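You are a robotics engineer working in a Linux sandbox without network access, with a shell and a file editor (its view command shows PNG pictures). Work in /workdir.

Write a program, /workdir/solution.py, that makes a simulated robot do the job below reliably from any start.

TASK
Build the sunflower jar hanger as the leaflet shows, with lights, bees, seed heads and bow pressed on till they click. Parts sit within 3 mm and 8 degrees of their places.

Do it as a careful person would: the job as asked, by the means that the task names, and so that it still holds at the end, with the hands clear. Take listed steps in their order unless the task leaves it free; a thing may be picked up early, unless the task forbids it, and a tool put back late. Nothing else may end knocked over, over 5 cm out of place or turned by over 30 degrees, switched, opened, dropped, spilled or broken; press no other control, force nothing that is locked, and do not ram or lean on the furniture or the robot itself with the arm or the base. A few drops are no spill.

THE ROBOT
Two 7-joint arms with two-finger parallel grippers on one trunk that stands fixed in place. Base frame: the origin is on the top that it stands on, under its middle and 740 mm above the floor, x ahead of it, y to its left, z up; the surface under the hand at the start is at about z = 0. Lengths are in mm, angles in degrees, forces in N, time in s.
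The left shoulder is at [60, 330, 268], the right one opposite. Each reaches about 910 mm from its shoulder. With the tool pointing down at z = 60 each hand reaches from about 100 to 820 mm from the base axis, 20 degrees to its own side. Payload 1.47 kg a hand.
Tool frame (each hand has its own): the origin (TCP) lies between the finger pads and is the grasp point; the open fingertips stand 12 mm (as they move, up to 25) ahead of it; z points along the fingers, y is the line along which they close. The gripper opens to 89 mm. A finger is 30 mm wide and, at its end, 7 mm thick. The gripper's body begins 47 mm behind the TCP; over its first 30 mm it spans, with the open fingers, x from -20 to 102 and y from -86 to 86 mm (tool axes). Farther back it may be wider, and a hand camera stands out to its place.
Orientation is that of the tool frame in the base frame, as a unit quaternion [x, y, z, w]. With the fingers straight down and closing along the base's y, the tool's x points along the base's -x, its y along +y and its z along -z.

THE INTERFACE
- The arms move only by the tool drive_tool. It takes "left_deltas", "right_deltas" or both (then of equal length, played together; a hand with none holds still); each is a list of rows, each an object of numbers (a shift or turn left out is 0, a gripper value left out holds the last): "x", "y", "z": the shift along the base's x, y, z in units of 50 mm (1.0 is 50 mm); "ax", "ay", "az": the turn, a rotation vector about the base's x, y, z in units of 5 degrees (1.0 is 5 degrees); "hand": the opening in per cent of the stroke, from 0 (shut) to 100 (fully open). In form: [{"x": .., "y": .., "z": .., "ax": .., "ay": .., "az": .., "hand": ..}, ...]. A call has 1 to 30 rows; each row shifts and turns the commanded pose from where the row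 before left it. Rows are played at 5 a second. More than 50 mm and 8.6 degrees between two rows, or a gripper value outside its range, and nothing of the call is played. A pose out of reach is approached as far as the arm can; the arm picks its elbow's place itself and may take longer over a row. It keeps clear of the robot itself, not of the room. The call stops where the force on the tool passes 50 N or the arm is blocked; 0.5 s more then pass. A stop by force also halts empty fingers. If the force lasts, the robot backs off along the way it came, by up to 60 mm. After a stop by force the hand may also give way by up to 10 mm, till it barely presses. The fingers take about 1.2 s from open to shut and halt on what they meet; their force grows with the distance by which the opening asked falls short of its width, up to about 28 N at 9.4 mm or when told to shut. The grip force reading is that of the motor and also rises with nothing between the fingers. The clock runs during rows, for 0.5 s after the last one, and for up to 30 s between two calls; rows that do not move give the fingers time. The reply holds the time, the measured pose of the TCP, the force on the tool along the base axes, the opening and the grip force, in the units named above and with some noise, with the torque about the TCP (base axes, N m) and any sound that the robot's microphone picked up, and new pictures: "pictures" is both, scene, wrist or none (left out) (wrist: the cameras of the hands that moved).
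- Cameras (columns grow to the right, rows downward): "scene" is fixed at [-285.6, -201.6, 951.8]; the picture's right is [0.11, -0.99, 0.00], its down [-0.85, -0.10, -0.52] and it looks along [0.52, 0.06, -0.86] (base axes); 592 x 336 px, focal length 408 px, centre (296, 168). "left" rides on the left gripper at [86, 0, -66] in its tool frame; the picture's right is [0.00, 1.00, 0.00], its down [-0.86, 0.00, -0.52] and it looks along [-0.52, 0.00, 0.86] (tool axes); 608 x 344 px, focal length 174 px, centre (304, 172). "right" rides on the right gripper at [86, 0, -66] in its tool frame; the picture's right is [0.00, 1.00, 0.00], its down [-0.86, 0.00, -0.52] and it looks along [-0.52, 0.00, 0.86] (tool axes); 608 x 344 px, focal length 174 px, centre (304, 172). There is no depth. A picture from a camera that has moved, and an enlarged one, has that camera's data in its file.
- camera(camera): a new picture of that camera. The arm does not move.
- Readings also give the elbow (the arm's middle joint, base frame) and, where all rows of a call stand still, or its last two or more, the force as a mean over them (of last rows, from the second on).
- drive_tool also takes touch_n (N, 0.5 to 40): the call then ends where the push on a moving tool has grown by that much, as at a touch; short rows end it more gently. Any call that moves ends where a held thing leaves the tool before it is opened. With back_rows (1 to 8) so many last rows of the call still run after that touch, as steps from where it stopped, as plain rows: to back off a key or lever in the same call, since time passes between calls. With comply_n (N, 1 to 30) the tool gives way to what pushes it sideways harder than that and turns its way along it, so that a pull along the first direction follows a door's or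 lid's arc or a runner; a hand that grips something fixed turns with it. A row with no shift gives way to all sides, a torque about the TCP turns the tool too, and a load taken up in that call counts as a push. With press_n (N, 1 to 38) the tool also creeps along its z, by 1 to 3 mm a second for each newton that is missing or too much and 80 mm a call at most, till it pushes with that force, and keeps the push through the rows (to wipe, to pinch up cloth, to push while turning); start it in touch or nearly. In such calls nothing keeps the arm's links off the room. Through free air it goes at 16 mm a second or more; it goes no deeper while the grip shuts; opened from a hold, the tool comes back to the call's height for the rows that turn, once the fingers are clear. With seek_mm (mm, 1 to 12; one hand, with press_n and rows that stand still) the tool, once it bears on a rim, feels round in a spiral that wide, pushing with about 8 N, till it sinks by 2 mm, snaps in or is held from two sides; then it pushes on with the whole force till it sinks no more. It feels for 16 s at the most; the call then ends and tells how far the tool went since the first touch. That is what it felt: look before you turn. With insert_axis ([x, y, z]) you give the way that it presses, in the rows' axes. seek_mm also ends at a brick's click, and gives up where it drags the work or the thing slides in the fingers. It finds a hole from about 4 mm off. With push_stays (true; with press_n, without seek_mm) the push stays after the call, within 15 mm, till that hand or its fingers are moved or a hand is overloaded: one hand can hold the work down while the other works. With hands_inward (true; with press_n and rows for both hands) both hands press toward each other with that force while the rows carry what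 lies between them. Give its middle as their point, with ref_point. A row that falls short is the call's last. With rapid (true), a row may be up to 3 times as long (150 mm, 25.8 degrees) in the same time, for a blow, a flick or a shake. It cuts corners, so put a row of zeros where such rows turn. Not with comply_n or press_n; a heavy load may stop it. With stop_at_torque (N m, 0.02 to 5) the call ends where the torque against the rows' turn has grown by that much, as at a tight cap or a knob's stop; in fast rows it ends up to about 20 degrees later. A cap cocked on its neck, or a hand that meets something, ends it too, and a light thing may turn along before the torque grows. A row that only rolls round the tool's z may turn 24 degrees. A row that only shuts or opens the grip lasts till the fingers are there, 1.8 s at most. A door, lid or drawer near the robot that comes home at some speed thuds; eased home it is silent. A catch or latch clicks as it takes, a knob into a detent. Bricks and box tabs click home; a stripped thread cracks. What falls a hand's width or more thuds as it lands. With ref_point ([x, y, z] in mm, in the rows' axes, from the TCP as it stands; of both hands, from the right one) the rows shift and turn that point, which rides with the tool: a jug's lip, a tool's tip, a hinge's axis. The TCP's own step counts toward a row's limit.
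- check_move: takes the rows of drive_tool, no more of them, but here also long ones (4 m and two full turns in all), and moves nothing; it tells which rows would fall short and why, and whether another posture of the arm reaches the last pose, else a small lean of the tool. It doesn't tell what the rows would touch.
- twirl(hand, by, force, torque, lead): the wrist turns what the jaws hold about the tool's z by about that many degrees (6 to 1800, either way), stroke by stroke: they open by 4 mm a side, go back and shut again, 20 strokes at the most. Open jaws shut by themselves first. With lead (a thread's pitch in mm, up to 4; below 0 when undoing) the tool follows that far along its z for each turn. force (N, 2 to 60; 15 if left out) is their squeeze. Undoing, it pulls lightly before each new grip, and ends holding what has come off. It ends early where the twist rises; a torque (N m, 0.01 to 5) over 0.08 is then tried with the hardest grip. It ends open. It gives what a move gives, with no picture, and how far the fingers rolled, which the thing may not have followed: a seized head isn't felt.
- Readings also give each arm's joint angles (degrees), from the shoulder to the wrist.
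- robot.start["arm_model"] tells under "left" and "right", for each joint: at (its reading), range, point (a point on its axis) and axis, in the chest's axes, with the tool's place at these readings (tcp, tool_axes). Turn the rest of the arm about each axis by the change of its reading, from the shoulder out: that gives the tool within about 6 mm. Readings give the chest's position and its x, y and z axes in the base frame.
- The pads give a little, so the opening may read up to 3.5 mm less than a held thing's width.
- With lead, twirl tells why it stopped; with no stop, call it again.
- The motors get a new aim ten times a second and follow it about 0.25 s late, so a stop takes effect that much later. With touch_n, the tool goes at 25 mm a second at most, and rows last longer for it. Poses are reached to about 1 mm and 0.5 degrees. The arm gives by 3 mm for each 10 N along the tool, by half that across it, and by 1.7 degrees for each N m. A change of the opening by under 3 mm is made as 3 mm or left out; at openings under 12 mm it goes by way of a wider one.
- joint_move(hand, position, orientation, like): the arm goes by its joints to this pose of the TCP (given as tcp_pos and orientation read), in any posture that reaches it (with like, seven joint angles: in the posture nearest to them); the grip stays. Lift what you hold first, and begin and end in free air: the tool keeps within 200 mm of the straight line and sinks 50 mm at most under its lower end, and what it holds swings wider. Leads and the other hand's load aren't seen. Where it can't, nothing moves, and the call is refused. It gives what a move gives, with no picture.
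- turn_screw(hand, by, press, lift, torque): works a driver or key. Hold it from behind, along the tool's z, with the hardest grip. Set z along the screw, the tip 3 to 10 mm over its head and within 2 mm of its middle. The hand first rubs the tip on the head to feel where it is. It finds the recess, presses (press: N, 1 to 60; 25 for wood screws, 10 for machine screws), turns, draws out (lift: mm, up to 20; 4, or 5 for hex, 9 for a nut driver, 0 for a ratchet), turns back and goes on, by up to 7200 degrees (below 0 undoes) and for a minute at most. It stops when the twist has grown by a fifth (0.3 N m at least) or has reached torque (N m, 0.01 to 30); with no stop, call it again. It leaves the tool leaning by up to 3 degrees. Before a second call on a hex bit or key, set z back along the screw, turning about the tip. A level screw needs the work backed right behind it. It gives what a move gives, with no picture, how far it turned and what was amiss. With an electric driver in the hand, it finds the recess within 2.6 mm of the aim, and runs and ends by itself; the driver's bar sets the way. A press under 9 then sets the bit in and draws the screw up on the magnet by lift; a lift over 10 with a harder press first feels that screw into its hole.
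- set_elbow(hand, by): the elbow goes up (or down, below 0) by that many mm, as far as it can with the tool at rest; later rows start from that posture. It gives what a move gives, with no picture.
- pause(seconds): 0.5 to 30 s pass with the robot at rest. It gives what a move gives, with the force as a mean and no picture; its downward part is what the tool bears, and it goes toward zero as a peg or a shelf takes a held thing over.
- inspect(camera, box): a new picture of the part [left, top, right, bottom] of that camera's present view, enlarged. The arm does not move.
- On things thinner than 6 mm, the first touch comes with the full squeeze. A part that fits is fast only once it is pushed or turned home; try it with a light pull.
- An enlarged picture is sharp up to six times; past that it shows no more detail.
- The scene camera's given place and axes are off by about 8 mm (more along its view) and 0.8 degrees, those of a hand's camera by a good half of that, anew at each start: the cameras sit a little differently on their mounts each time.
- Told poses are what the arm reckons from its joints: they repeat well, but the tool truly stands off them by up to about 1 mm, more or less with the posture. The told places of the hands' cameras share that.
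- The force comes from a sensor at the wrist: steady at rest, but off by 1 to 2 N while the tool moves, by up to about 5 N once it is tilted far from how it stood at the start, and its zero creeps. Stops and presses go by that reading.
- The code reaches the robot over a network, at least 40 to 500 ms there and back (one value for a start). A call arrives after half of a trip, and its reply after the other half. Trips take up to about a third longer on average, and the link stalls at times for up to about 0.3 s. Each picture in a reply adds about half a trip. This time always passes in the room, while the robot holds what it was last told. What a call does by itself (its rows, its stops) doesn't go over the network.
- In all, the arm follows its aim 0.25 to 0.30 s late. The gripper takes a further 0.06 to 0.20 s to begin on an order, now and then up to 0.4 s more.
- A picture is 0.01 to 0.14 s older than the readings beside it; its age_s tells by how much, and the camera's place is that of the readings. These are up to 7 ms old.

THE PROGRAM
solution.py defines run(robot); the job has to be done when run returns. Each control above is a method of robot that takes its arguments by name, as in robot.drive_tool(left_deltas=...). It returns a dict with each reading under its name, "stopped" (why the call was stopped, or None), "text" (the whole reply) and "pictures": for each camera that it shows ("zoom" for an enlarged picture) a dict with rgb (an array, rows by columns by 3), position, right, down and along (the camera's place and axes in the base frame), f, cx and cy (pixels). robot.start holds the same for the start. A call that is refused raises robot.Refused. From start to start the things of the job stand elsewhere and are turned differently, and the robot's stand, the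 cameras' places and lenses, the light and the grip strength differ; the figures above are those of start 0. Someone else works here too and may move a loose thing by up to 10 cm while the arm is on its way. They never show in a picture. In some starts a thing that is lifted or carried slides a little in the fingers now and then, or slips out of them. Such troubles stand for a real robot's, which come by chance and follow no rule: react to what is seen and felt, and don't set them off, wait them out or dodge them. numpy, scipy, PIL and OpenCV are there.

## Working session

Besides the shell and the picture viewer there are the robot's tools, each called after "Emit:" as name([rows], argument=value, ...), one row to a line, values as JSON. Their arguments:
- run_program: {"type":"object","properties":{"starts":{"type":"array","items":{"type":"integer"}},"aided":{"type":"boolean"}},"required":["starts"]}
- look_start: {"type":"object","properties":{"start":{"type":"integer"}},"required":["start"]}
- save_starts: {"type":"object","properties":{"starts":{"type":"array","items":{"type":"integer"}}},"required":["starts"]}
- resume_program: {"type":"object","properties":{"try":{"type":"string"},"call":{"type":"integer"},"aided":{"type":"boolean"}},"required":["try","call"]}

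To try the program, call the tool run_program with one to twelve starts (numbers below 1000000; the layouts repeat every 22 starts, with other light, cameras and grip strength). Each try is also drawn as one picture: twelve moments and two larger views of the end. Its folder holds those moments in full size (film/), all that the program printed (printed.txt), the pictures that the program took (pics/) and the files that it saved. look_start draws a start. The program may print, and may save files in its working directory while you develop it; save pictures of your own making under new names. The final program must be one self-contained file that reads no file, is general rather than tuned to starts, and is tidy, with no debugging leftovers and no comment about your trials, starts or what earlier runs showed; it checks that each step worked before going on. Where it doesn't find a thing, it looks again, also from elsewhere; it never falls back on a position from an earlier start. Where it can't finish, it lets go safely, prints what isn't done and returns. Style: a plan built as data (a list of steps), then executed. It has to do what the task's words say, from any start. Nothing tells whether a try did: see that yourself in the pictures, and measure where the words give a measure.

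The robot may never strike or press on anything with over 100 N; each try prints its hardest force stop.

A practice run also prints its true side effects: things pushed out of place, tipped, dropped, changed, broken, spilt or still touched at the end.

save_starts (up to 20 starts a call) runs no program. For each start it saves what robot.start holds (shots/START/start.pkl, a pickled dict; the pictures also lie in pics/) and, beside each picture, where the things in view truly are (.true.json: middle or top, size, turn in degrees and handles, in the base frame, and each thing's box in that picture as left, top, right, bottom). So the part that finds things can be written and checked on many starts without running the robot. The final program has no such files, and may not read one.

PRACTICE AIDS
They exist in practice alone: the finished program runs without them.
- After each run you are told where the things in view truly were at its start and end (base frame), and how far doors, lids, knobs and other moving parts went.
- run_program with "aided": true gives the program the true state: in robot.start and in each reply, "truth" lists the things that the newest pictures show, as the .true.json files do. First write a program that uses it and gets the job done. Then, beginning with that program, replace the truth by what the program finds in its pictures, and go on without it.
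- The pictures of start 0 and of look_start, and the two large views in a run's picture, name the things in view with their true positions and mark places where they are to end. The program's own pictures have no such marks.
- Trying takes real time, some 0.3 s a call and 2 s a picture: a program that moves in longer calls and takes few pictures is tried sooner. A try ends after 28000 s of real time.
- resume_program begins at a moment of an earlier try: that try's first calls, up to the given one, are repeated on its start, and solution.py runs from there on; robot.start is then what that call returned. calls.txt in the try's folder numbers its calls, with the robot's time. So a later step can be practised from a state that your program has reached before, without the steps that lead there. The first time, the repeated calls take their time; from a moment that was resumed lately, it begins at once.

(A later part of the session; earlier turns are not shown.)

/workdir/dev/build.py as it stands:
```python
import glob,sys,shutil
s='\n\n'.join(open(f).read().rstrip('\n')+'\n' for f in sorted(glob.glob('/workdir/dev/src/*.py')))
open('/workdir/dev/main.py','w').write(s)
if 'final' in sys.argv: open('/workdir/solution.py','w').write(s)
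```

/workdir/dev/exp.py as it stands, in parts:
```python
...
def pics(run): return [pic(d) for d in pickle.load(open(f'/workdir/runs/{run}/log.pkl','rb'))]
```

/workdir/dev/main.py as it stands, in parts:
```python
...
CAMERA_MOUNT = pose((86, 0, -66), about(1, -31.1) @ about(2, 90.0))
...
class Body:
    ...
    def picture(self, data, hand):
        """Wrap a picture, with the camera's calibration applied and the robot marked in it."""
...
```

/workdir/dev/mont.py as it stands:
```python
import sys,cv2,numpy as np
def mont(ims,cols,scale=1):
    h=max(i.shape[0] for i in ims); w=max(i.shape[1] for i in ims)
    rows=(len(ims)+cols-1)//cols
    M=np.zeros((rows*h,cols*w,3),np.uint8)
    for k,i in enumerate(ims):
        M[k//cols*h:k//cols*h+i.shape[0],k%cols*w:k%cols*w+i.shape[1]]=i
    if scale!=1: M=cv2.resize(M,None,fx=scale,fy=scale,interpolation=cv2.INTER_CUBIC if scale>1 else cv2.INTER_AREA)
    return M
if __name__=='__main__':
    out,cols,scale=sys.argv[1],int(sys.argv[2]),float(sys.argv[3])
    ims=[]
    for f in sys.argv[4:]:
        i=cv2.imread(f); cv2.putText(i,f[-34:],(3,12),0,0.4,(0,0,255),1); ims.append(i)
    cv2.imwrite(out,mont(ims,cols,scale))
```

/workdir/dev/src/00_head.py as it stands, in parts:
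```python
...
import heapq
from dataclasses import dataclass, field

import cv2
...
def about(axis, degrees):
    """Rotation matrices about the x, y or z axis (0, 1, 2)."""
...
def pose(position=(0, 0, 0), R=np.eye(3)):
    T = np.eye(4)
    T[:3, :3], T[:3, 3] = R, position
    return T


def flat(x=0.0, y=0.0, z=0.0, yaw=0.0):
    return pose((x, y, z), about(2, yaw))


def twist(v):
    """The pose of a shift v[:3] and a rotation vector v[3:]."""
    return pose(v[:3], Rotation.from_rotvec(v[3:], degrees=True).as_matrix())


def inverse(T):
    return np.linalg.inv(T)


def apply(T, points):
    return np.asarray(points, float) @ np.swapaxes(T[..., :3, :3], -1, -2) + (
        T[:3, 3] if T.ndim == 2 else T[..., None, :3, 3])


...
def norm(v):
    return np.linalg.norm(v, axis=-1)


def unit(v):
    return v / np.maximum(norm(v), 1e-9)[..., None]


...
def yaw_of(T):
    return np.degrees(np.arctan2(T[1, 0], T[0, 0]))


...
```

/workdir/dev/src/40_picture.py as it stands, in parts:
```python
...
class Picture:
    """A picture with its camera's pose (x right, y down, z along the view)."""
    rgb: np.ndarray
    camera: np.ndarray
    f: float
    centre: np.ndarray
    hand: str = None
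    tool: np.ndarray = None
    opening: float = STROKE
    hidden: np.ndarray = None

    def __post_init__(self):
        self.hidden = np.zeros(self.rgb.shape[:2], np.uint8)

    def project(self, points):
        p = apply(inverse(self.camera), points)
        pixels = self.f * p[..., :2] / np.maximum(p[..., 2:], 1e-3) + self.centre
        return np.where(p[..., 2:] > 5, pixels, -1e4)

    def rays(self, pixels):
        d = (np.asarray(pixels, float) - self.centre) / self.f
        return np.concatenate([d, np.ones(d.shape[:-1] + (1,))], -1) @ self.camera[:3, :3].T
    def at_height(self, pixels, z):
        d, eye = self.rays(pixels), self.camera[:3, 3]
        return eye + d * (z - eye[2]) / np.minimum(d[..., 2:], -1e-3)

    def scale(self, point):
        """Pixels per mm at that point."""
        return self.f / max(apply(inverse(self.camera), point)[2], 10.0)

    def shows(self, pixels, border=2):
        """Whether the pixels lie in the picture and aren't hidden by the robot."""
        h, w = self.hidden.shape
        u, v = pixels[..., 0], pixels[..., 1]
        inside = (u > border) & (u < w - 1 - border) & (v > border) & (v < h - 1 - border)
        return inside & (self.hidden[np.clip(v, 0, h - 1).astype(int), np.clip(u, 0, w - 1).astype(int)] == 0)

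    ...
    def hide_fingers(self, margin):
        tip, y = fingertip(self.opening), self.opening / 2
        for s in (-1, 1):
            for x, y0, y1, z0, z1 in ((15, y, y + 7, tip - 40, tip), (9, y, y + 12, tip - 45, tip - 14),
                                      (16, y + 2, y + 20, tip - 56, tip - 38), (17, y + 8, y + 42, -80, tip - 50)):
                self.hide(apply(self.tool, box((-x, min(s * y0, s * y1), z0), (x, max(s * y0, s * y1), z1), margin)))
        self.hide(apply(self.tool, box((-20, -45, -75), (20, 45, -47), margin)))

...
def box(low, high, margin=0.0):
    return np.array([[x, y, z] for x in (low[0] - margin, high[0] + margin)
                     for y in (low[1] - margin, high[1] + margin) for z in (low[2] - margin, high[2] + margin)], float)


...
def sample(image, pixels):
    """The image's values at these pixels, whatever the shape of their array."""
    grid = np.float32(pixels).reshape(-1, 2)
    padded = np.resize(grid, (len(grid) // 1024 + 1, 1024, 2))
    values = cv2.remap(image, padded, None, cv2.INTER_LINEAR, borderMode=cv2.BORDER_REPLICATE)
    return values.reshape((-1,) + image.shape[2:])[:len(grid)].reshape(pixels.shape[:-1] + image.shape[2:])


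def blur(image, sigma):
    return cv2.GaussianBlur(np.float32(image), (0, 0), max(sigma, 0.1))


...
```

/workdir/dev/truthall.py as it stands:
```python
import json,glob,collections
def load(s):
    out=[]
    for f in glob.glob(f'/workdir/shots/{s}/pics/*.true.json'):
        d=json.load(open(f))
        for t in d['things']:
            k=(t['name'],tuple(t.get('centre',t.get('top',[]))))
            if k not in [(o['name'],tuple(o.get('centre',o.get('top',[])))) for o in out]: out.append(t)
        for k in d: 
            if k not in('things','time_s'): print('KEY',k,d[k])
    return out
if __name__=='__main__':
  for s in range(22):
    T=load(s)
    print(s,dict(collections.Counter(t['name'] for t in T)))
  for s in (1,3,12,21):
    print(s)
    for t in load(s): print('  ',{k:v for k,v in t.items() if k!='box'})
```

View /workdir/v/a.png

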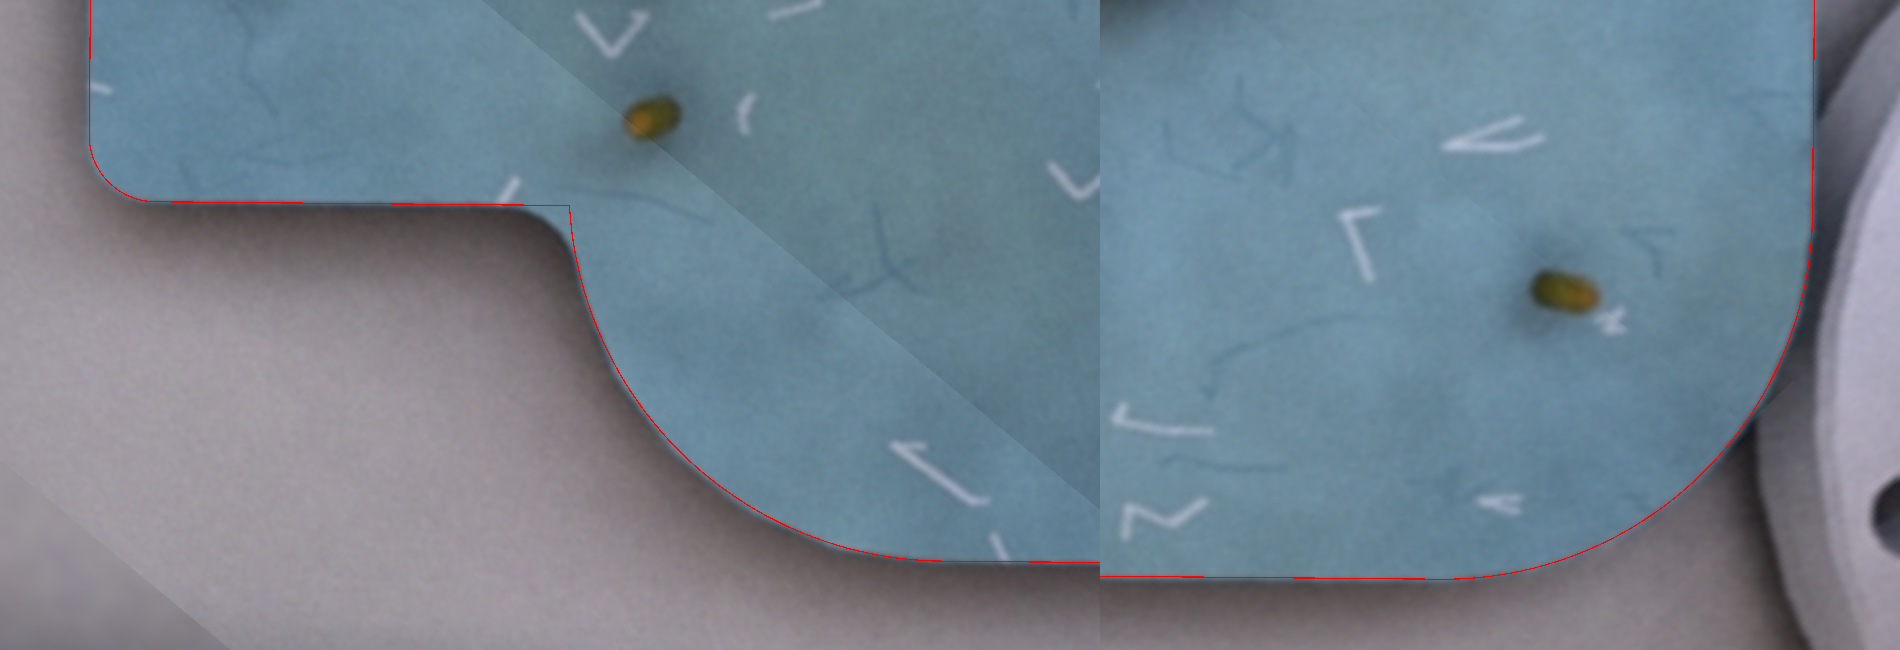

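View /workdir/v/b.png

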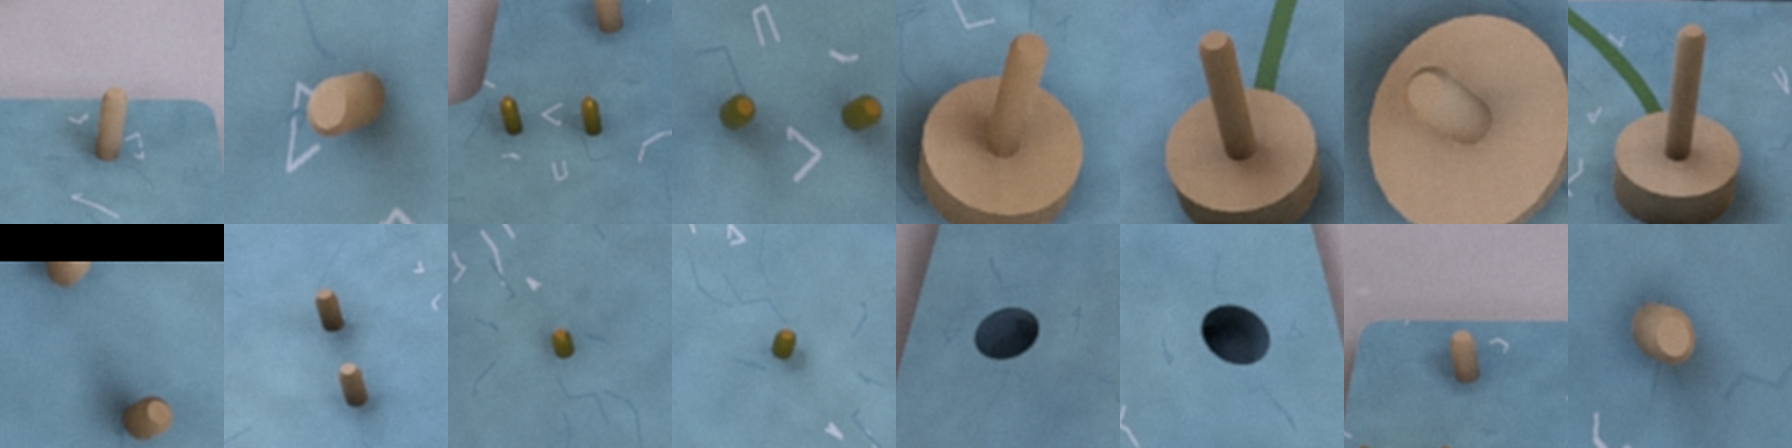

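```bash
cd /workdir; python3 - <<'E'
import numpy as np
a=np.radians(-0.52); R=np.array([[np.cos(a),-np.sin(a)],[np.sin(a),np.cos(a)]])
def c(*p): return (((np.array(p)-[0,-0.94])@R-[10.63,0])/1.007).round(1).tolist()
print(c((-45,84),(47.7,90.2),(148.4,78.3),(-14.5,-87.4),(82.3,-90.5)))
print(c((-130,43),(-130,-42.5),(-94,-43.5),(-94,-61.7)))
print(c((-60,14),(-12.3,-41.2),(145,-79)))
print(c((68.5,59),(91.5,67),(130,9.5),(141.5,30.5),(33,-63),(56,-57),(13,35),(101.5,-34.5)))
E
cat > dev/src/10_shapes.py <<'E'
# ---------------------------------------------------------------- what the things look like

# Paints: colour as a share of the table's, and the least and most that light and shade make of it.
PAINTS = {
    "table": ((1.0, 1.0, 1.0), 0.5, 1.5), "white": ((1.1, 1.1, 1.13), 0.7, 1.3), "black": ((0.27, 0.27, 0.29), 0.2, 1.4),
    "blue": ((0.66, 0.88, 0.97), 0.3, 1.3), "green": ((0.42, 0.72, 0.38), 0.3, 1.3), "red": ((0.78, 0.27, 0.31), 0.35, 1.3),
    "brown": ((0.55, 0.33, 0.28), 0.35, 1.3), "raffia": ((0.8, 0.48, 0.37), 0.35, 1.4),
    "orange": ((1.15, 0.66, 0.2), 0.45, 1.3), "yellow": ((1.15, 0.98, 0.25), 0.45, 1.3),
    "honey": ((1.2, 0.88, 0.45), 0.65, 1.3), "ochre": ((1.05, 0.78, 0.25), 0.4, 1.3),
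    "gold": ((1.02, 0.76, 0.45), 0.5, 1.3), "cream": ((1.1, 1.0, 0.66), 0.6, 1.3),
    "wood": ((1.08, 0.9, 0.7), 0.4, 1.3), "brass": ((0.55, 0.52, 0.2), 0.4, 1.6), "hole": ((0.25, 0.25, 0.25), 0.0, 1.6)}


def oval(rx, ry=None, at=(0, 0), count=28):
    angles = np.linspace(0, 2 * np.pi, count, endpoint=False)
    return np.c_[rx * np.cos(angles), (ry or rx) * np.sin(angles)] + at


def rounded(x0, x1, half, r):
    """A rectangle with rounded corners."""
    arc = oval(r, count=48)
    return np.vstack([np.roll(arc, -12 * k, 0)[:13] + corner for k, corner in enumerate(
        [(x1 - r, half - r), (x0 + r, half - r), (x0 + r, r - half), (x1 - r, r - half)])])


def level(outline, z):
    return np.c_[outline, np.full(len(outline), float(z))]


def turned(outline, degrees):
    return outline @ about(2, degrees)[:2, :2].T


def slab(outline, z0, z1, paint, layer=0, side=None):
    """The sides and the top face of a flat convex body."""
    return [(np.vstack([level(outline, z0), level(outline, z1)]), side or paint, layer),
            (level(outline, z1), paint, layer + 1)]


def lathe(profile, paint, layer=0, at=(0, 0)):
    """A round body, given by radii and heights."""
    return [(np.vstack([level(oval(r, at=at), z) for r, z in profile]), paint, layer)]


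def spots(places, radius, z, paint, layer):
    return [(level(oval(radius, at=at), z), paint, layer) for at in places]


class Shape:
    """A thing as convex pieces (points, paint, layer); a later layer covers an earlier one."""

    def __init__(self, pieces):
        self.pieces = pieces
        self.points = np.vstack([piece[0] for piece in pieces])
        self.first = np.cumsum([0] + [len(piece[0]) for piece in pieces])
        self.middles = np.array([(piece[0].min(0) + piece[0].max(0)) / 2 for piece in pieces])
        self.paints = np.array([list(PAINTS).index(piece[1]) for piece in pieces] + [-1])
        self.layers = np.array([piece[2] for piece in pieces] + [-1])
        self.radius, self.height = norm(self.points[:, :2]).max(), self.points[:, 2].max()


def leaf_shape():
    x = np.linspace(-30, 30, 21)
    y = np.sqrt(41.1 ** 2 - x ** 2) - 28.1
    return Shape(slab(np.vstack([np.c_[x, y], np.c_[x, -y]]), 0, 9, "green") + spots([(-12, 0), (12, 0)], 3.1, 9, "hole", 2))


def plate_shape():
    outline = np.vstack([turned(oval(2.0, at=(28.7, 0), count=24)[[-2, -1, 0, 1, 2]], 30 + 60 * k) for k in range(6)])
    dots = [(-15, 9), (-17, -10), (-5, 0), (8, 19), (10, 0), (16, -19)]
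    return Shape(slab(outline, 0, 9, "honey", side="raffia") + spots([(-21, -9), (-21, 9)], 2.4, 9, "hole", 3))


def band_shape():
    return Shape(slab(rounded(-16, 16, 75, 5), 0, 10, "raffia") + spots([(0, -42.5), (0, 42.5)], 3.3, 10, "hole", 2))


def ring_shape(radius, hub, paint):
    petal = radius * np.array([[0, 0], [0.78, -0.178], [0.9, -0.11], [1, 0], [0.9, 0.11], [0.78, 0.178]])
    pieces = [piece for k in range(14) for piece in slab(turned(petal, k * 360 / 14), 0, 3, paint)]
    return Shape(pieces + slab(oval(hub), 3, 12, paint, 2) + spots([(0, 0)], 3.6, 12, "hole", 4))


def head_shape(radius, paint):
    return Shape(lathe([(radius, 0), (radius, 9.5), (radius - 2, 12)], paint))


def bee_shape():
    cuts, pieces = [-16, -11, -7.5, -4.5, 3, 6.5, 10.5, 16], []
    for k, ends in enumerate(zip(cuts, cuts[1:])):
        rim = np.vstack([np.sqrt(1 - (x / 16) ** 2) * oval(8.5, 5)[:15] @ [[0, 1, 0], [0, 0, 1]] + [x, 0, 8]
                         for x in np.linspace(*ends, 7)])
        pieces.append((np.vstack([rim, rim * [1, 1, 0]]), ("black", "ochre")[k % 2], 0))
    for side in (-1, 1):
        wing = turned(oval(7.3, 3.5), 28 * side) + (1.5, 4.8 * side)
        pieces.append((np.vstack([level(wing, 13.3), level(wing, 14.5)]), "white", 1))
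    return Shape(pieces)


def light_shape():
    dome = [(6.5 * np.cos(a), 27.5 + 6.5 * np.sin(a)) for a in np.linspace(0, 1.5, 6)]
    return Shape(lathe([(5, 0), (5.8, 1), (5.8, 24)], "white") + lathe([(6.2, 24)] + dome, "cream"))


def bow_shape():
    pieces = lathe([(7.5, 0), (7.5, 13), (5.3, 16)], "gold", 2)
    y, half, top = np.array([[7, 12, 20, 27, 31, 32], [4.5, 7, 10, 11.5, 12, 12], [8, 11, 14, 14, 11, 8]], float)
    for side in (-1, 1):
        for k in range(5):
            stripe = [np.c_[half * (0.4 * edge - 1), side * y, z] for edge in (k, k + 1) for z in (top, 16 - top)]
            pieces.append((np.vstack(stripe), ("black", "table")[k % 2], 1))
    return Shape(pieces)


BOARD_TOP = 12.0
LIGHT_HOLES = [(-56.0, 83.9), (36.0, 90.9), (136.1, 80.0), (-24.2, -86.0), (71.9, -88.2)]
BAND_PINS = [(-140.0, 42.5), (-140.0, -42.5)]
PLATE_PINS = [(-103.5, -43.1), (-103.4, -61.2)]
BEE_PINS = [(-70.3, 14.3), (-22.4, -40.1), (134.1, -76.2)]
LEAF_PINS = [[(56.9, 60.1), (79.7, 68.3)], [(118.4, 11.5), (129.7, 32.5)], [(22.8, -61.3), (45.6, -55.2)]]
POSTS = {"large": (2.0, 35.8), "small": (90.5, -32.4)}


def board_shape():
    def pin(at, radius, top, paint, foot=BOARD_TOP, layer=4):
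        return lathe([(radius, foot), (radius, top - 1.2), (radius - 0.8, top)], paint, layer, at)

    body, neck = rounded(-112.3, 160, 105, 37), rounded(-160, -90, 70, 6.5)
    pieces = slab(body, 0, BOARD_TOP, "blue") + slab(neck, 0, BOARD_TOP, "blue")
    pieces += spots(LIGHT_HOLES, 6.1, BOARD_TOP, "hole", 2)
    pieces += pin(BAND_PINS[0], 3, 30, "wood") + pin(BAND_PINS[1], 3, 23, "wood")
    for at in PLATE_PINS + BEE_PINS:
        pieces += pin(at, 2, 19, "brass")
    for at in sum(LEAF_PINS, []):
        pieces += pin(at, 2.5, 21, "wood")
    for at in POSTS.values():
        pieces += slab(oval(14, at=at), BOARD_TOP, 22, "wood", 2) + pin(at, 3, 53, "wood", 22)
    return Shape(pieces)


def rack_shape():
    return Shape(slab(rounded(-20, 20, 90, 3), 0, 16, "wood") + spots([(0, y) for y in range(-72, 73, 36)], 6.3, 16, "hole", 2))


BOARD = board_shape()
E
cat > dev/src/45_fit.py <<'E'
# ---------------------------------------------------------------- matching shapes to pictures

def misfit(colours, paint):
    """How far colours lie from what a paint (given by its number) may look like, in standard deviations."""
    nominal, low, high = (np.array(column)[paint] for column in zip(*PAINTS.values()))
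    shade = np.clip((colours * nominal).sum(-1) / (nominal ** 2).sum(-1), low, high)
    return norm(colours - shade[..., None] * nominal) / (0.05 + 0.04 * shade * norm(nominal))


def draw(picture, shape, T):
    """The number of the piece that each pixel shows (-1 for none), and the corners of each piece's outline."""
    pixels = np.float32(picture.project(apply(T, shape.points)))
    labels, outlines = np.full(picture.hidden.shape, -1, np.int16), {}
    for k in np.lexsort((-norm(apply(T, shape.middles) - picture.camera[:3, 3]), shape.layers[:-1])).tolist():
        index = np.arange(shape.first[k], shape.first[k + 1])
        index = index[pixels[index, 0] > -1e4]
        if len(index) > 2:
            outlines[k] = index[cv2.convexHull(pixels[index], returnPoints=False)[:, 0]]
            cv2.fillConvexPoly(labels, np.int32(np.round(pixels[outlines[k]] * 16)), k, shift=4)
    return labels, outlines


def edges(picture, shape, T, spacing=4.0):
    """Points on the shape's visible edges: place on the shape, pixel, outward normal, paint inside and outside."""
    labels, outlines = draw(picture, shape, T)
    corners, rows = picture.project(apply(T, shape.points)), [np.zeros((0, 6))]
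    for k, index in outlines.items():
        index = np.r_[index, index[0]]
        sides = np.diff(corners[index], axis=0)
        run = np.r_[0, np.cumsum(np.minimum(norm(sides), 1500))]
        at = np.interp(np.arange(spacing / 2, run[-1], spacing), run, np.arange(len(run)))
        side, share = at.astype(int), at[:, None] % 1
        rows.append(np.c_[shape.points[index[side]] * (1 - share) + shape.points[index[side + 1]] * share,
                          unit(sides[side, ::-1] * [1, -1]), np.full(len(at), k)])
    rows = np.vstack(rows)
    pixels = picture.project(apply(T, rows[:, :3]))
    seen = picture.shows(pixels - 3 * rows[:, 3:5]) & picture.shows(pixels + 3 * rows[:, 3:5])
    points, normals, piece, pixels = rows[seen, :3], rows[seen, 3:5], rows[seen, 5].astype(int), pixels[seen]
    inner, outer = (labels[tuple(np.int32(np.round(pixels + s * normals)).T[::-1])] for s in (-1.3, 2.0))
    keep = (inner == piece) & ((shape.paints[outer] != shape.paints[piece]) | (shape.layers[outer] != shape.layers[piece]))
    return points[keep], pixels[keep], normals[keep], shape.paints[piece[keep]], shape.paints[outer[keep]]


def edge_profiles(picture, pixels, normals, inside, outside, reach):
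    """Along each normal: the places (pixels from the start) of steps in colour, and how well each suits the paints."""
    steps = np.arange(-reach - 3, reach + 4)
    line = pixels[:, None] + steps[:, None] * normals[:, None]
    colours = sample(picture.colours, line)
    step = norm(colours[:, 2:] - colours[:, :-2]) / (0.4 + norm(colours[:, 1:-1]))
    before, here, after = step[:, 1:-3], step[:, 2:-2], step[:, 3:-1]
    places = steps[3:-3] + np.clip(0.5 * (before - after) / np.minimum(before - 2 * here + after, -1e-6), -0.5, 0.5)
    inner, outer = colours[:, 1:-5], colours[:, 5:-1]

    def suits(colours, paint):
        return 1 / (1 + (misfit(colours, paint[:, None]) / 2.5) ** 2)

    beyond = np.where(outside[:, None] < 0, 1.2 - 0.6 * suits(outer, inside), 0.3 + 0.7 * suits(outer, outside))
    worth = here ** 2 / (here ** 2 + 0.05 ** 2) * suits(inner, inside) * np.minimum(beyond, 1)
    return places, worth * (here >= before) * (here > after) * picture.shows(line[:, 3:-3])


def fit(pictures, shape, place, doubt, reaches=(4.0, 1.5, 0.7)):
    """Fit a shape's edges to pictures.

    place(x, picture) is the shape's pose for the unknowns x, which lie near 0 within about doubt.
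    Returns x, and the share of the edges that were found.
    """
    doubt = np.asarray(doubt, float)
    x, found = np.zeros(len(doubt)), 0.0
    for reach in reaches:
        slopes, places, worths, blurs = [], [], [], []
        for whole in pictures:
            T = place(x, whole)
            p = whole.crop(apply(T, shape.points), 2 * reach + 3, 7 / reach)
            points, pixels, normals, inside, outside = edges(p, shape, T) if p else [()] * 5
            if len(points) < 8:
                continue
            scale = p.scale(apply(T, points))[:, None]
            at, worth = edge_profiles(p, pixels, normals, inside, outside, 8)
            moved = np.array([p.project(apply(place(x + 0.01 * e, whole), points)) for e in np.eye(len(x))])
            slopes.append(((moved - pixels) * normals).sum(-1).T / 0.01 / scale)
            places.append(at / scale)
            worths.append(worth)
            blurs.append(1 / scale)
        if not slopes:
            return x, 0.0
        J, places, worths, pixel = (np.vstack(a) for a in (slopes, places, worths, blurs))
        dx, rows = np.zeros(len(x)), np.arange(len(J))
        for width in np.repeat([1.0, 0.5, 0.25], 3) * reach:
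            width = np.maximum(width, pixel)
            weights = worths / (1 + ((places - (J @ dx)[:, None]) / width) ** 2) ** 2
            best = weights.argmax(1)
            w = weights[rows, best] / (pixel[:, 0] + 0.2) ** 2
            dx = np.linalg.solve(J.T * w @ J + np.diag(doubt ** -2), J.T * w @ places[rows, best] - x / doubt ** 2)
        x = x + dx
        found = (worths * (np.abs(places - (J @ dx)[:, None]) < 0.25 + pixel)).max(1).mean()
    return x, found
E
python3 - <<'E'
p='/workdir/dev/src/40_picture.py'; s=open(p).read()
s=s.replace('''    hidden: np.ndarray = None

    def __post_init__(self):
        self.hidden = np.zeros(self.rgb.shape[:2], np.uint8)
''','''    white: np.ndarray = None
    hidden: np.ndarray = None

    def __post_init__(self):
        if self.hidden is None:
            self.hidden = np.zeros(self.rgb.shape[:2], np.uint8)

    @cached_property
    def colours(self):
        """The colours as shares of the table's."""
        return blur(self.rgb, 0.7) / np.float32(self.white)

    def crop(self, points, margin, finest):
        """The part round the points, with no more than finest pixels per mm; None if it shows none of them."""
        pixels = self.project(points)
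        ahead = pixels[:, 0] > -1e4
        if not ahead.any():
            return None
        scale = np.median(self.scale(points[ahead]))
        low = np.maximum(pixels[ahead].min(0) - margin * scale - 8, 0).astype(int)
        high = np.minimum(pixels[ahead].max(0) + margin * scale + 8, self.hidden.shape[::-1]).astype(int)
        k = min(finest / scale, 1.0)
        if (high - low).min() * k < 12:
            return None
        rgb, hidden = (cv2.resize(a[low[1]:high[1], low[0]:high[0]], None, fx=k, fy=k, interpolation=how)
                       for a, how in ((self.rgb, cv2.INTER_AREA), (self.hidden, cv2.INTER_NEAREST)))
        return replace(self, rgb=rgb, hidden=hidden, f=self.f * k, centre=(self.centre - low + 0.5) * k - 0.5)
''')
s=s.replace('''    def scale(self, point):
        """Pixels per mm at that point."""
        return self.f / max(apply(inverse(self.camera), point)[2], 10.0)''','''    def scale(self, points):
        """Pixels per mm at these points."""
        return self.f / np.maximum(apply(inverse(self.camera), points)[..., 2], 10.0)''')
open(p,'w').write(s)
p='/workdir/dev/src/00_head.py'; s=open(p).read()
s=s.replace("from dataclasses import dataclass, field\n","from dataclasses import dataclass, field, replace\nfrom functools import cached_property\n")
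open(p,'w').write(s)
E
cat >> dev/exp.py <<'E'
def guess_white(p):
    a=p.rgb[p.hidden==0].astype(float); l=np.log(a+5); c=l-l.mean(1,keepdims=True)
    g=a[(norm(c)<0.12)&(a.mean(1)>70)]
    return np.median(g,0) if len(g)>0.08*len(a) else np.array([150,148,155.])
def overlay(p,shape,T,scale=2,margin=6,thick=1):
    q=p.crop(apply(T,shape.points),margin,1e9)
    if q is None: return np.zeros((10,10,3),np.uint8)
    pts,px,n,i,o=edges(q,shape,T,2.5)
    im=cv2.resize(q.rgb[...,::-1],None,fx=scale,fy=scale,interpolation=cv2.INTER_CUBIC)
    for a in px: cv2.circle(im,tuple(np.int32(((a+0.5)*scale-0.5)*16)),10*thick,(255,0,255),-1,cv2.LINE_AA,4)
    return im
E
python3 dev/build.py
cat > dev/t_cal.py <<'E'
import sys; sys.path.insert(0,'/workdir/dev')
from exp import *
from mont import mont
def load5():
    out=[]
    for d in pickle.load(open('runs/005_start0/log.pkl','rb')):
        axes=np.column_stack([d['right'],d['down'],d['along']])
        p=Picture(d['rgb'],pose(d['position'],Rotation.from_matrix(axes).as_matrix()),d['f'],np.array([d['cx'],d['cy']])-0.5,d['cam'])
        p.tool=p.camera@inverse(CAMERA_MOUNT); p.hide_fingers(7); p.tag=d['tag']; out.append(p)
    return out
def sets():
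    P7=pics('007_start1'); P5=load5()
    for p in P7+P5: p.white=guess_white(p)
    return [([p for p in P5 if p.hand=='right'],flat(281,-212,0,-131.5)@flat(10.6,-1)),([p for p in P7 if p.hand=='left'],flat(287,-195,0,-94)@flat(10.6,0)),([p for p in P7 if p.hand=='right'],flat(287,-195,0,-94)@flat(10.6,0))]
def calibrate(V,B,reaches=(12,6,3,1.5,0.7,0.7),zd=0.3):
    def place(x,p): return p.camera@inverse(twist(x[:6]))@inverse(p.camera)@B@flat(x[6],x[7],x[9],x[8])
    x,found=fit(V,BOARD,place,[5,5,5,1,1,1,20,20,5,zd],reaches)
    return twist(x[:6]),B@flat(x[6],x[7],x[9],x[8]),x,found
if __name__=='__main__':
    out=[]
    for P,B in sets():
        V=[p for p in P if p.tag=='board']
        t=time.time(); E,B,x,found=calibrate(V,B); print(x,found,B[:3,3],yaw_of(B),time.time()-t)
        for p in P: p.camera=p.camera@E
        out.append((P,B))
    pickle.dump(out,open('dev/cal.pkl','wb'))
    P,B=out[1]; V=[p for p in P if p.tag=='board']
    cv2.imwrite('v/a.png',mont([overlay(p,BOARD,B,1) for p in V[:9]],3))
E
python3 dev/t_cal.py
```

```text
[[-56.0, 83.9], [36.0, 90.9], [136.1, 80.0], [-24.2, -86.0], [72.0, -88.2]]
[[-140.0, 42.5], [-139.3, -42.4], [-103.5, -43.1], [-103.4, -61.2]]
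[[-70.3, 14.3], [-22.4, -40.1], [134.1, -76.2]]
[[56.9, 60.1], [79.7, 68.3], [118.4, 11.5], [129.7, 32.5], [22.8, -61.3], [45.6, -55.2], [2.0, 35.8], [90.5, -32.4]]
[-0.52 -1.44  3.65 -0.1  -0.14  0.31 -0.1   0.05 -0.13 -0.5 ] 0.6233007968979665 [ 273.33 -219.24   -0.5 ] -131.62571040814015 2.1735570430755615
[-1.77 -3.02  2.05 -0.07 -0.05  0.27 -1.09  0.49  0.2   0.55] 0.6872964206637703 [ 286.83 -204.52    0.55] -93.803247277743 0.9131302833557129
[-4.49  4.39  0.78  0.12 -0.46  0.14 -1.68 -0.72  0.1  -0.83] 0.6503401759396819 [ 285.66 -203.85   -0.83] -93.90340289192767 1.1371455192565918
```

View /workdir/v/a.png

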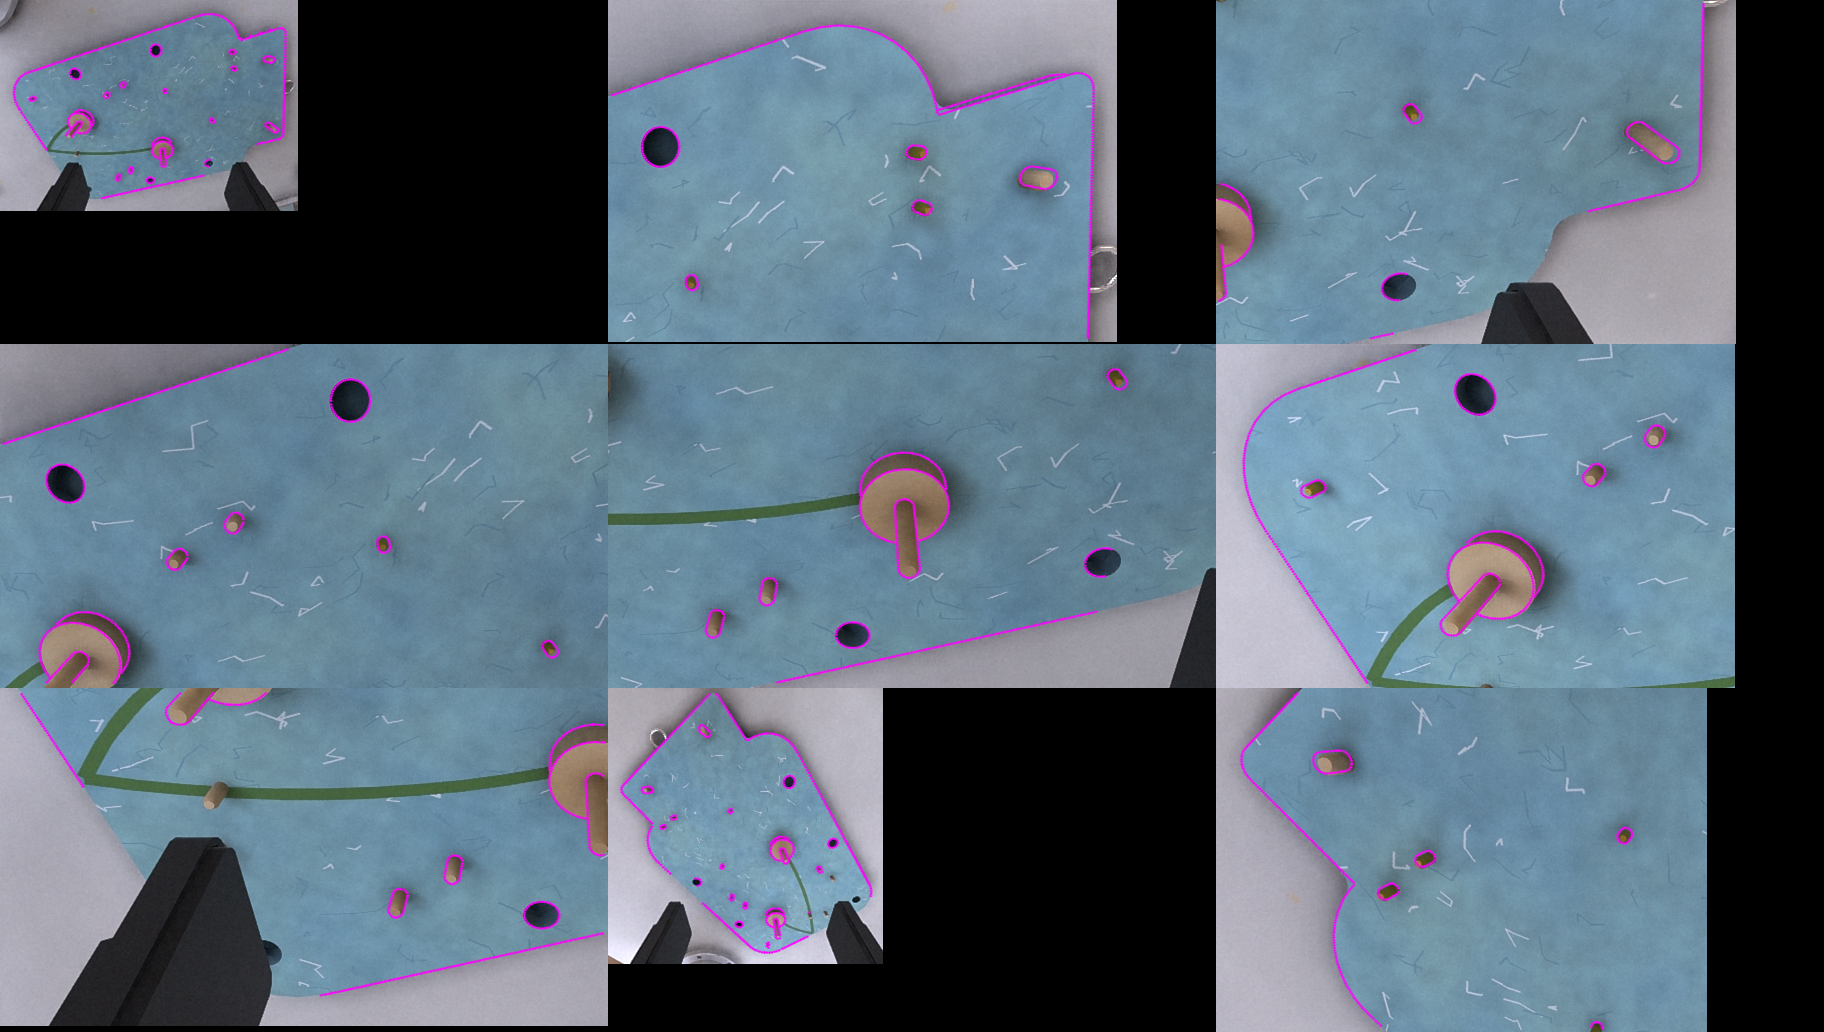

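```bash
cd /workdir; cat > dev/t_feat.py <<'E'
import sys; sys.path.insert(0,'/workdir/dev')
from exp import *
from mont import mont
S=pickle.load(open('dev/cal.pkl','rb'))
V=[]
for P,B in S:
    P=[p for p in P if p.tag=='board']
    for i in range(0,len(P),7):
        v=P[i+1:i+7]
        x,f=fit(v,BOARD,lambda x,p:B@twist(x),[2,2,2,1,1,1],(1.5,0.7,0.7)); print(x,round(f,2))
        for p in v: p.B=B@twist(x)
        V+=v
def feat(name,pieces,at,foot,r,h,freez=False):
    sh=Shape(pieces)
    def place(x,p): return p.B@flat(at[0]+x[0],at[1]+x[1],foot+(x[4] if freez else 0))@np.diag([1+x[2]/r,1+x[2]/r,1+(x[3]/h if h else 0),1])@flat(-at[0],-at[1],-foot)
    x,f=fit(V,sh,place,[2,2,1,3,1],(2,1,0.7,0.7))
    print(name,np.array(at)+x[:2],'r %.2f top %.2f dz %.2f found %.2f'%(r+x[2],foot+h+x[3],x[4],f))
def pin(at,radius,top,paint,foot=12): feat(paint,lathe([(radius, foot), (radius, top - 1.2), (radius - 0.8, top)], paint, 4, at),at,foot,radius,top-foot)
for at in LIGHT_HOLES: feat('hole',spots([at],6.1,12,'hole',0),at,12,6.1,0,True)
pin(BAND_PINS[0],3,30,'wood'); pin(BAND_PINS[1],3,23,'wood')
for at in PLATE_PINS+BEE_PINS: pin(at,2,19,'brass')
for at in sum(LEAF_PINS,[]): pin(at,2.5,21,'wood')
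for at in POSTS.values():
    feat('collar',slab(oval(14,at=at),12,22,'wood'),at,12,14,10); pin(at,3,53,'wood',22)
E
python3 dev/t_feat.py
```

```text
[-0.13  0.08  0.22 -0.13 -0.07 -0.  ] 0.65
[ 0.12  0.24 -0.19 -0.03  0.01  0.05] 0.64
[ 0.    0.   -0.35 -0.14  0.04  0.03] 0.64
[-0.24  0.06 -0.07 -0.25 -0.05  0.01] 0.63
[-0.03  0.11 -0.06 -0.14 -0.03 -0.02] 0.63
[-0.01 -0.04 -0.04 -0.02 -0.06  0.  ] 0.64
[-0.1   0.1   0.31  0.01 -0.12  0.01] 0.66
[ 0.06 -0.01  0.32 -0.1  -0.1  -0.01] 0.65
[ 0.03 -0.02 -0.03 -0.05  0.08  0.01] 0.68
[-0.03  0.01 -0.01 -0.22 -0.02 -0.01] 0.71
[ 0.03  0.02  0.01 -0.01  0.    0.01] 0.69
[-0.    0.02 -0.16 -0.06  0.05  0.04] 0.65
[-0.12 -0.07  0.01 -0.16 -0.04 -0.02] 0.67
[ 0.11 -0.03  0.22 -0.11  0.07 -0.02] 0.68
[ 0.16  0.19  0.19 -0.18 -0.04 -0.04] 0.66
hole [-55.98  83.93] r 5.99 top 12.00 dz 0.15 found 0.78
hole [36.05 90.88] r 5.98 top 12.00 dz 0.16 found 0.81
hole [136.01  79.84] r 6.00 top 12.00 dz 0.15 found 0.82
hole [-24.05 -86.07] r 6.02 top 12.00 dz -0.10 found 0.76
hole [ 71.96 -88.13] r 6.03 top 12.00 dz -0.10 found 0.78
wood [-138.93   41.97] r 2.96 top 28.80 dz 0.00 found 0.78
wood [-138.95  -42.02] r 2.97 top 22.72 dz 0.00 found 0.81
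brass [-102.99  -43.03] r 1.82 top 20.65 dz 0.00 found 0.86
brass [-102.99  -61.02] r 1.83 top 20.53 dz 0.00 found 0.87
brass [-69.97  13.94] r 1.79 top 17.38 dz 0.00 found 0.89
brass [-22.   -40.07] r 1.81 top 17.07 dz 0.00 found 0.87
brass [133.96 -76.12] r 1.82 top 17.12 dz 0.00 found 0.86
wood [56.8 59.8] r 2.37 top 20.89 dz 0.00 found 0.83
wood [79.34 68.02] r 2.36 top 20.78 dz 0.00 found 0.87
wood [118.45  11.28] r 2.49 top 20.68 dz 0.00 found 0.72
wood [129.67  32.45] r 2.40 top 20.82 dz 0.00 found 0.83
wood [ 22.42 -61.2 ] r 2.43 top 20.62 dz 0.00 found 0.76
wood [ 45.6  -54.99] r 2.40 top 20.62 dz 0.00 found 0.86
collar [ 2.03 35.91] r 14.08 top 21.97 dz 0.00 found 0.78
wood [ 2.04 35.88] r 2.93 top 52.72 dz 0.00 found 0.61
collar [ 90.02 -32.13] r 14.08 top 21.92 dz 0.00 found 0.74
wood [ 90.02 -32.17] r 2.90 top 52.84 dz 0.00 found 0.63
```

```bash
cd /workdir; python3 - <<'E'
p='/workdir/dev/src/10_shapes.py'; s=open(p).read()
a=s.index('LIGHT_HOLES ='); b=s.index('def rack_shape')
s=s[:a]+'''LIGHT_HOLES = [(-56, 84), (36, 91), (136, 80), (-24, -86), (72, -88)]
BAND_PINS = [(-139, 42), (-139, -42)]
PLATE_PINS = [(-103, -43), (-103, -61)]
BEE_PINS = [(-70, 14), (-22, -40), (134, -76)]
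LEAF_PLACES = [(68, 64, 20), (124, 22, 62), (34, -58, 15)]
POSTS = {"large": (2, 36), "small": (90, -32)}


def board_shape():
    def pin(at, radius, top, paint, foot=BOARD_TOP):
        return lathe([(radius, foot), (radius, top - 1.2), (radius - 0.8, top)], paint, 4, at)

    body, neck = rounded(-112.3, 160, 105, 37), rounded(-160, -90, 70, 6.5)
    pieces = slab(body, 0, BOARD_TOP, "blue") + slab(neck, 0, BOARD_TOP, "blue")
    pieces += spots(LIGHT_HOLES, 6, BOARD_TOP, "hole", 2)
    pieces += pin(BAND_PINS[0], 3, 29, "wood") + pin(BAND_PINS[1], 3, 23, "wood")
    for at in PLATE_PINS + BEE_PINS:
        pieces += pin(at, 1.85, 20.7 if at in PLATE_PINS else 17.3, "brass")
    for x, y, yaw in LEAF_PLACES:
        for at in turned(np.array([[-12, 0], [12, 0]]), yaw) + (x, y):
            pieces += pin(at, 2.45, 20.8, "wood")
    for at in POSTS.values():
        pieces += slab(oval(14, at=at), BOARD_TOP, 22, "wood", 2) + pin(at, 3, 53, "wood", 22)
    return Shape(pieces)


'''+s[b:]
open(p,'w').write(s)
p='/workdir/dev/src/40_picture.py'; s=open(p).read()
s=s.replace('''    def project(self, points):''','''    def from_above(self, low, high, z=6.0, step=1.0):
        """The same view as a map of the level z between two corners, with step mm to the pixel."""
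        eye, size = self.camera[:3, 3], np.int32((np.asarray(high) - low) / step)
        top = replace(self, camera=pose(eye, about(0, 180.0)), f=(eye[2] - z) / step,
                      centre=np.array([eye[0] - low[0], high[1] - eye[1]]) / step)
        source = self.crop(top.at_height(box((0, 0, 0), (*size, 0))[:, :2], z), 1e4, 2 / step) or self
        warp = source.matrix() @ inverse(top.matrix())
        top.rgb, top.hidden = (cv2.warpPerspective(a, warp, size, flags=how | cv2.WARP_INVERSE_MAP, borderValue=1)
                               for a, how in ((source.rgb, cv2.INTER_LINEAR), (source.hidden, cv2.INTER_NEAREST)))
        return top

    def matrix(self):
        """Turns a direction in the base's axes into a pixel."""
        return np.array([[self.f, 0, self.centre[0]], [0, self.f, self.centre[1]], [0, 0, 1]]) @ self.camera[:3, :3].T

    def project(self, points):''')
open(p,'w').write(s)
E
python3 dev/build.py; python3 dev/t_cal.py
cat > dev/t_parts.py <<'E'
import sys; sys.path.insert(0,'/workdir/dev')
from exp import *
from mont import mont
S=pickle.load(open('dev/cal.pkl','rb'))
ALL={}
for k,p in enumerate(pics('007_start1')): pass
L,R=S[1][0],S[2][0]
def top(p,c,r,z,step=0.15):
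    q=p.from_above(np.array(c)-r,np.array(c)+r,z,step); return q
if __name__=='__main__':
    for i,p in enumerate(S[0][0]):
        if p.tag!='board': print(i,p.tag,round(p.f),end=' | ')
    ims=[]
    for P,tag,z,r in ((L,'bee',12,22),(L,'bow',10,40),(L,'plate',9,36),(L,'band',10,85),(L,'rack',16,100),(R,'leaf',9,35),(R,'red',10,22),(R,'brown',10,22),(R,'yellow',3,45)):
        p=[p for p in P if tag in p.tag][0]
        c=p.at_height(np.array([304.,172]),z)[:2]; print(tag,c,r)
        q=top(p,c,r,z,r/220); ims.append(q.rgb[:440,:440,::-1])
    cv2.imwrite('v/a.png',mont(ims,4))
E
python3 dev/t_parts.py
```

```text
[-0.58 -1.26  3.61 -0.06 -0.12  0.28 -0.11  0.01 -0.1  -0.46] 0.6775837851169982 [ 273.3  -219.2    -0.46] -131.60406682419102 2.2147068977355957
[-1.78 -2.81  2.08 -0.02 -0.05  0.18 -1.07  0.41  0.25  0.56] 0.7340835469585331 [ 286.74 -204.54    0.56] -93.74714291286395 0.8751239776611328
[-4.67  4.4   0.9   0.12 -0.42  0.1  -1.65 -0.76  0.13 -0.87] 0.697535558194133 [ 285.61 -203.88   -0.87] -93.86562526718045 1.1326408386230469
0 panel 174 | 1 panel 697 | 2 panel 1033 | 59 leaf 174 | 60 leaf 1048 | 61 leaf 174 | 62 leaf 1038 | 63 leaf 174 | 64 leaf 1033 | 65 lo 174 | 66 lo 1033 | 67 lo 174 | 68 lo 1033 | 69 lo 174 | 70 lo 1033 | 71 sy 174 | 72 sy 1048 | 73 sy 174 | 74 sy 1048 | 75 sy 174 | 76 sy 1048 | 77 red 174 | 78 red 1038 | 79 red 174 | 80 red 1048 | 81 red 174 | 82 red 1033 | 83 brown 174 | 84 brown 1048 | 85 brown 174 | 86 brown 1033 | 87 brown 174 | 88 brown 1048 | 89 so 174 | 90 so 1033 | 91 so 174 | 92 so 1038 | 93 so 174 | 94 so 1048 | bee [448.09  28.78] 22
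bow [265.57 155.68] 40
plate [445.91 158.04] 36
band [265.73  67.92] 85
rack [383.3  169.55] 100
leaf [ 361.32 -563.65] 35
red [ 299.26 -510.63] 22
brown [ 427.08 -443.28] 22
yellow [ 475.65 -546.32] 45
```

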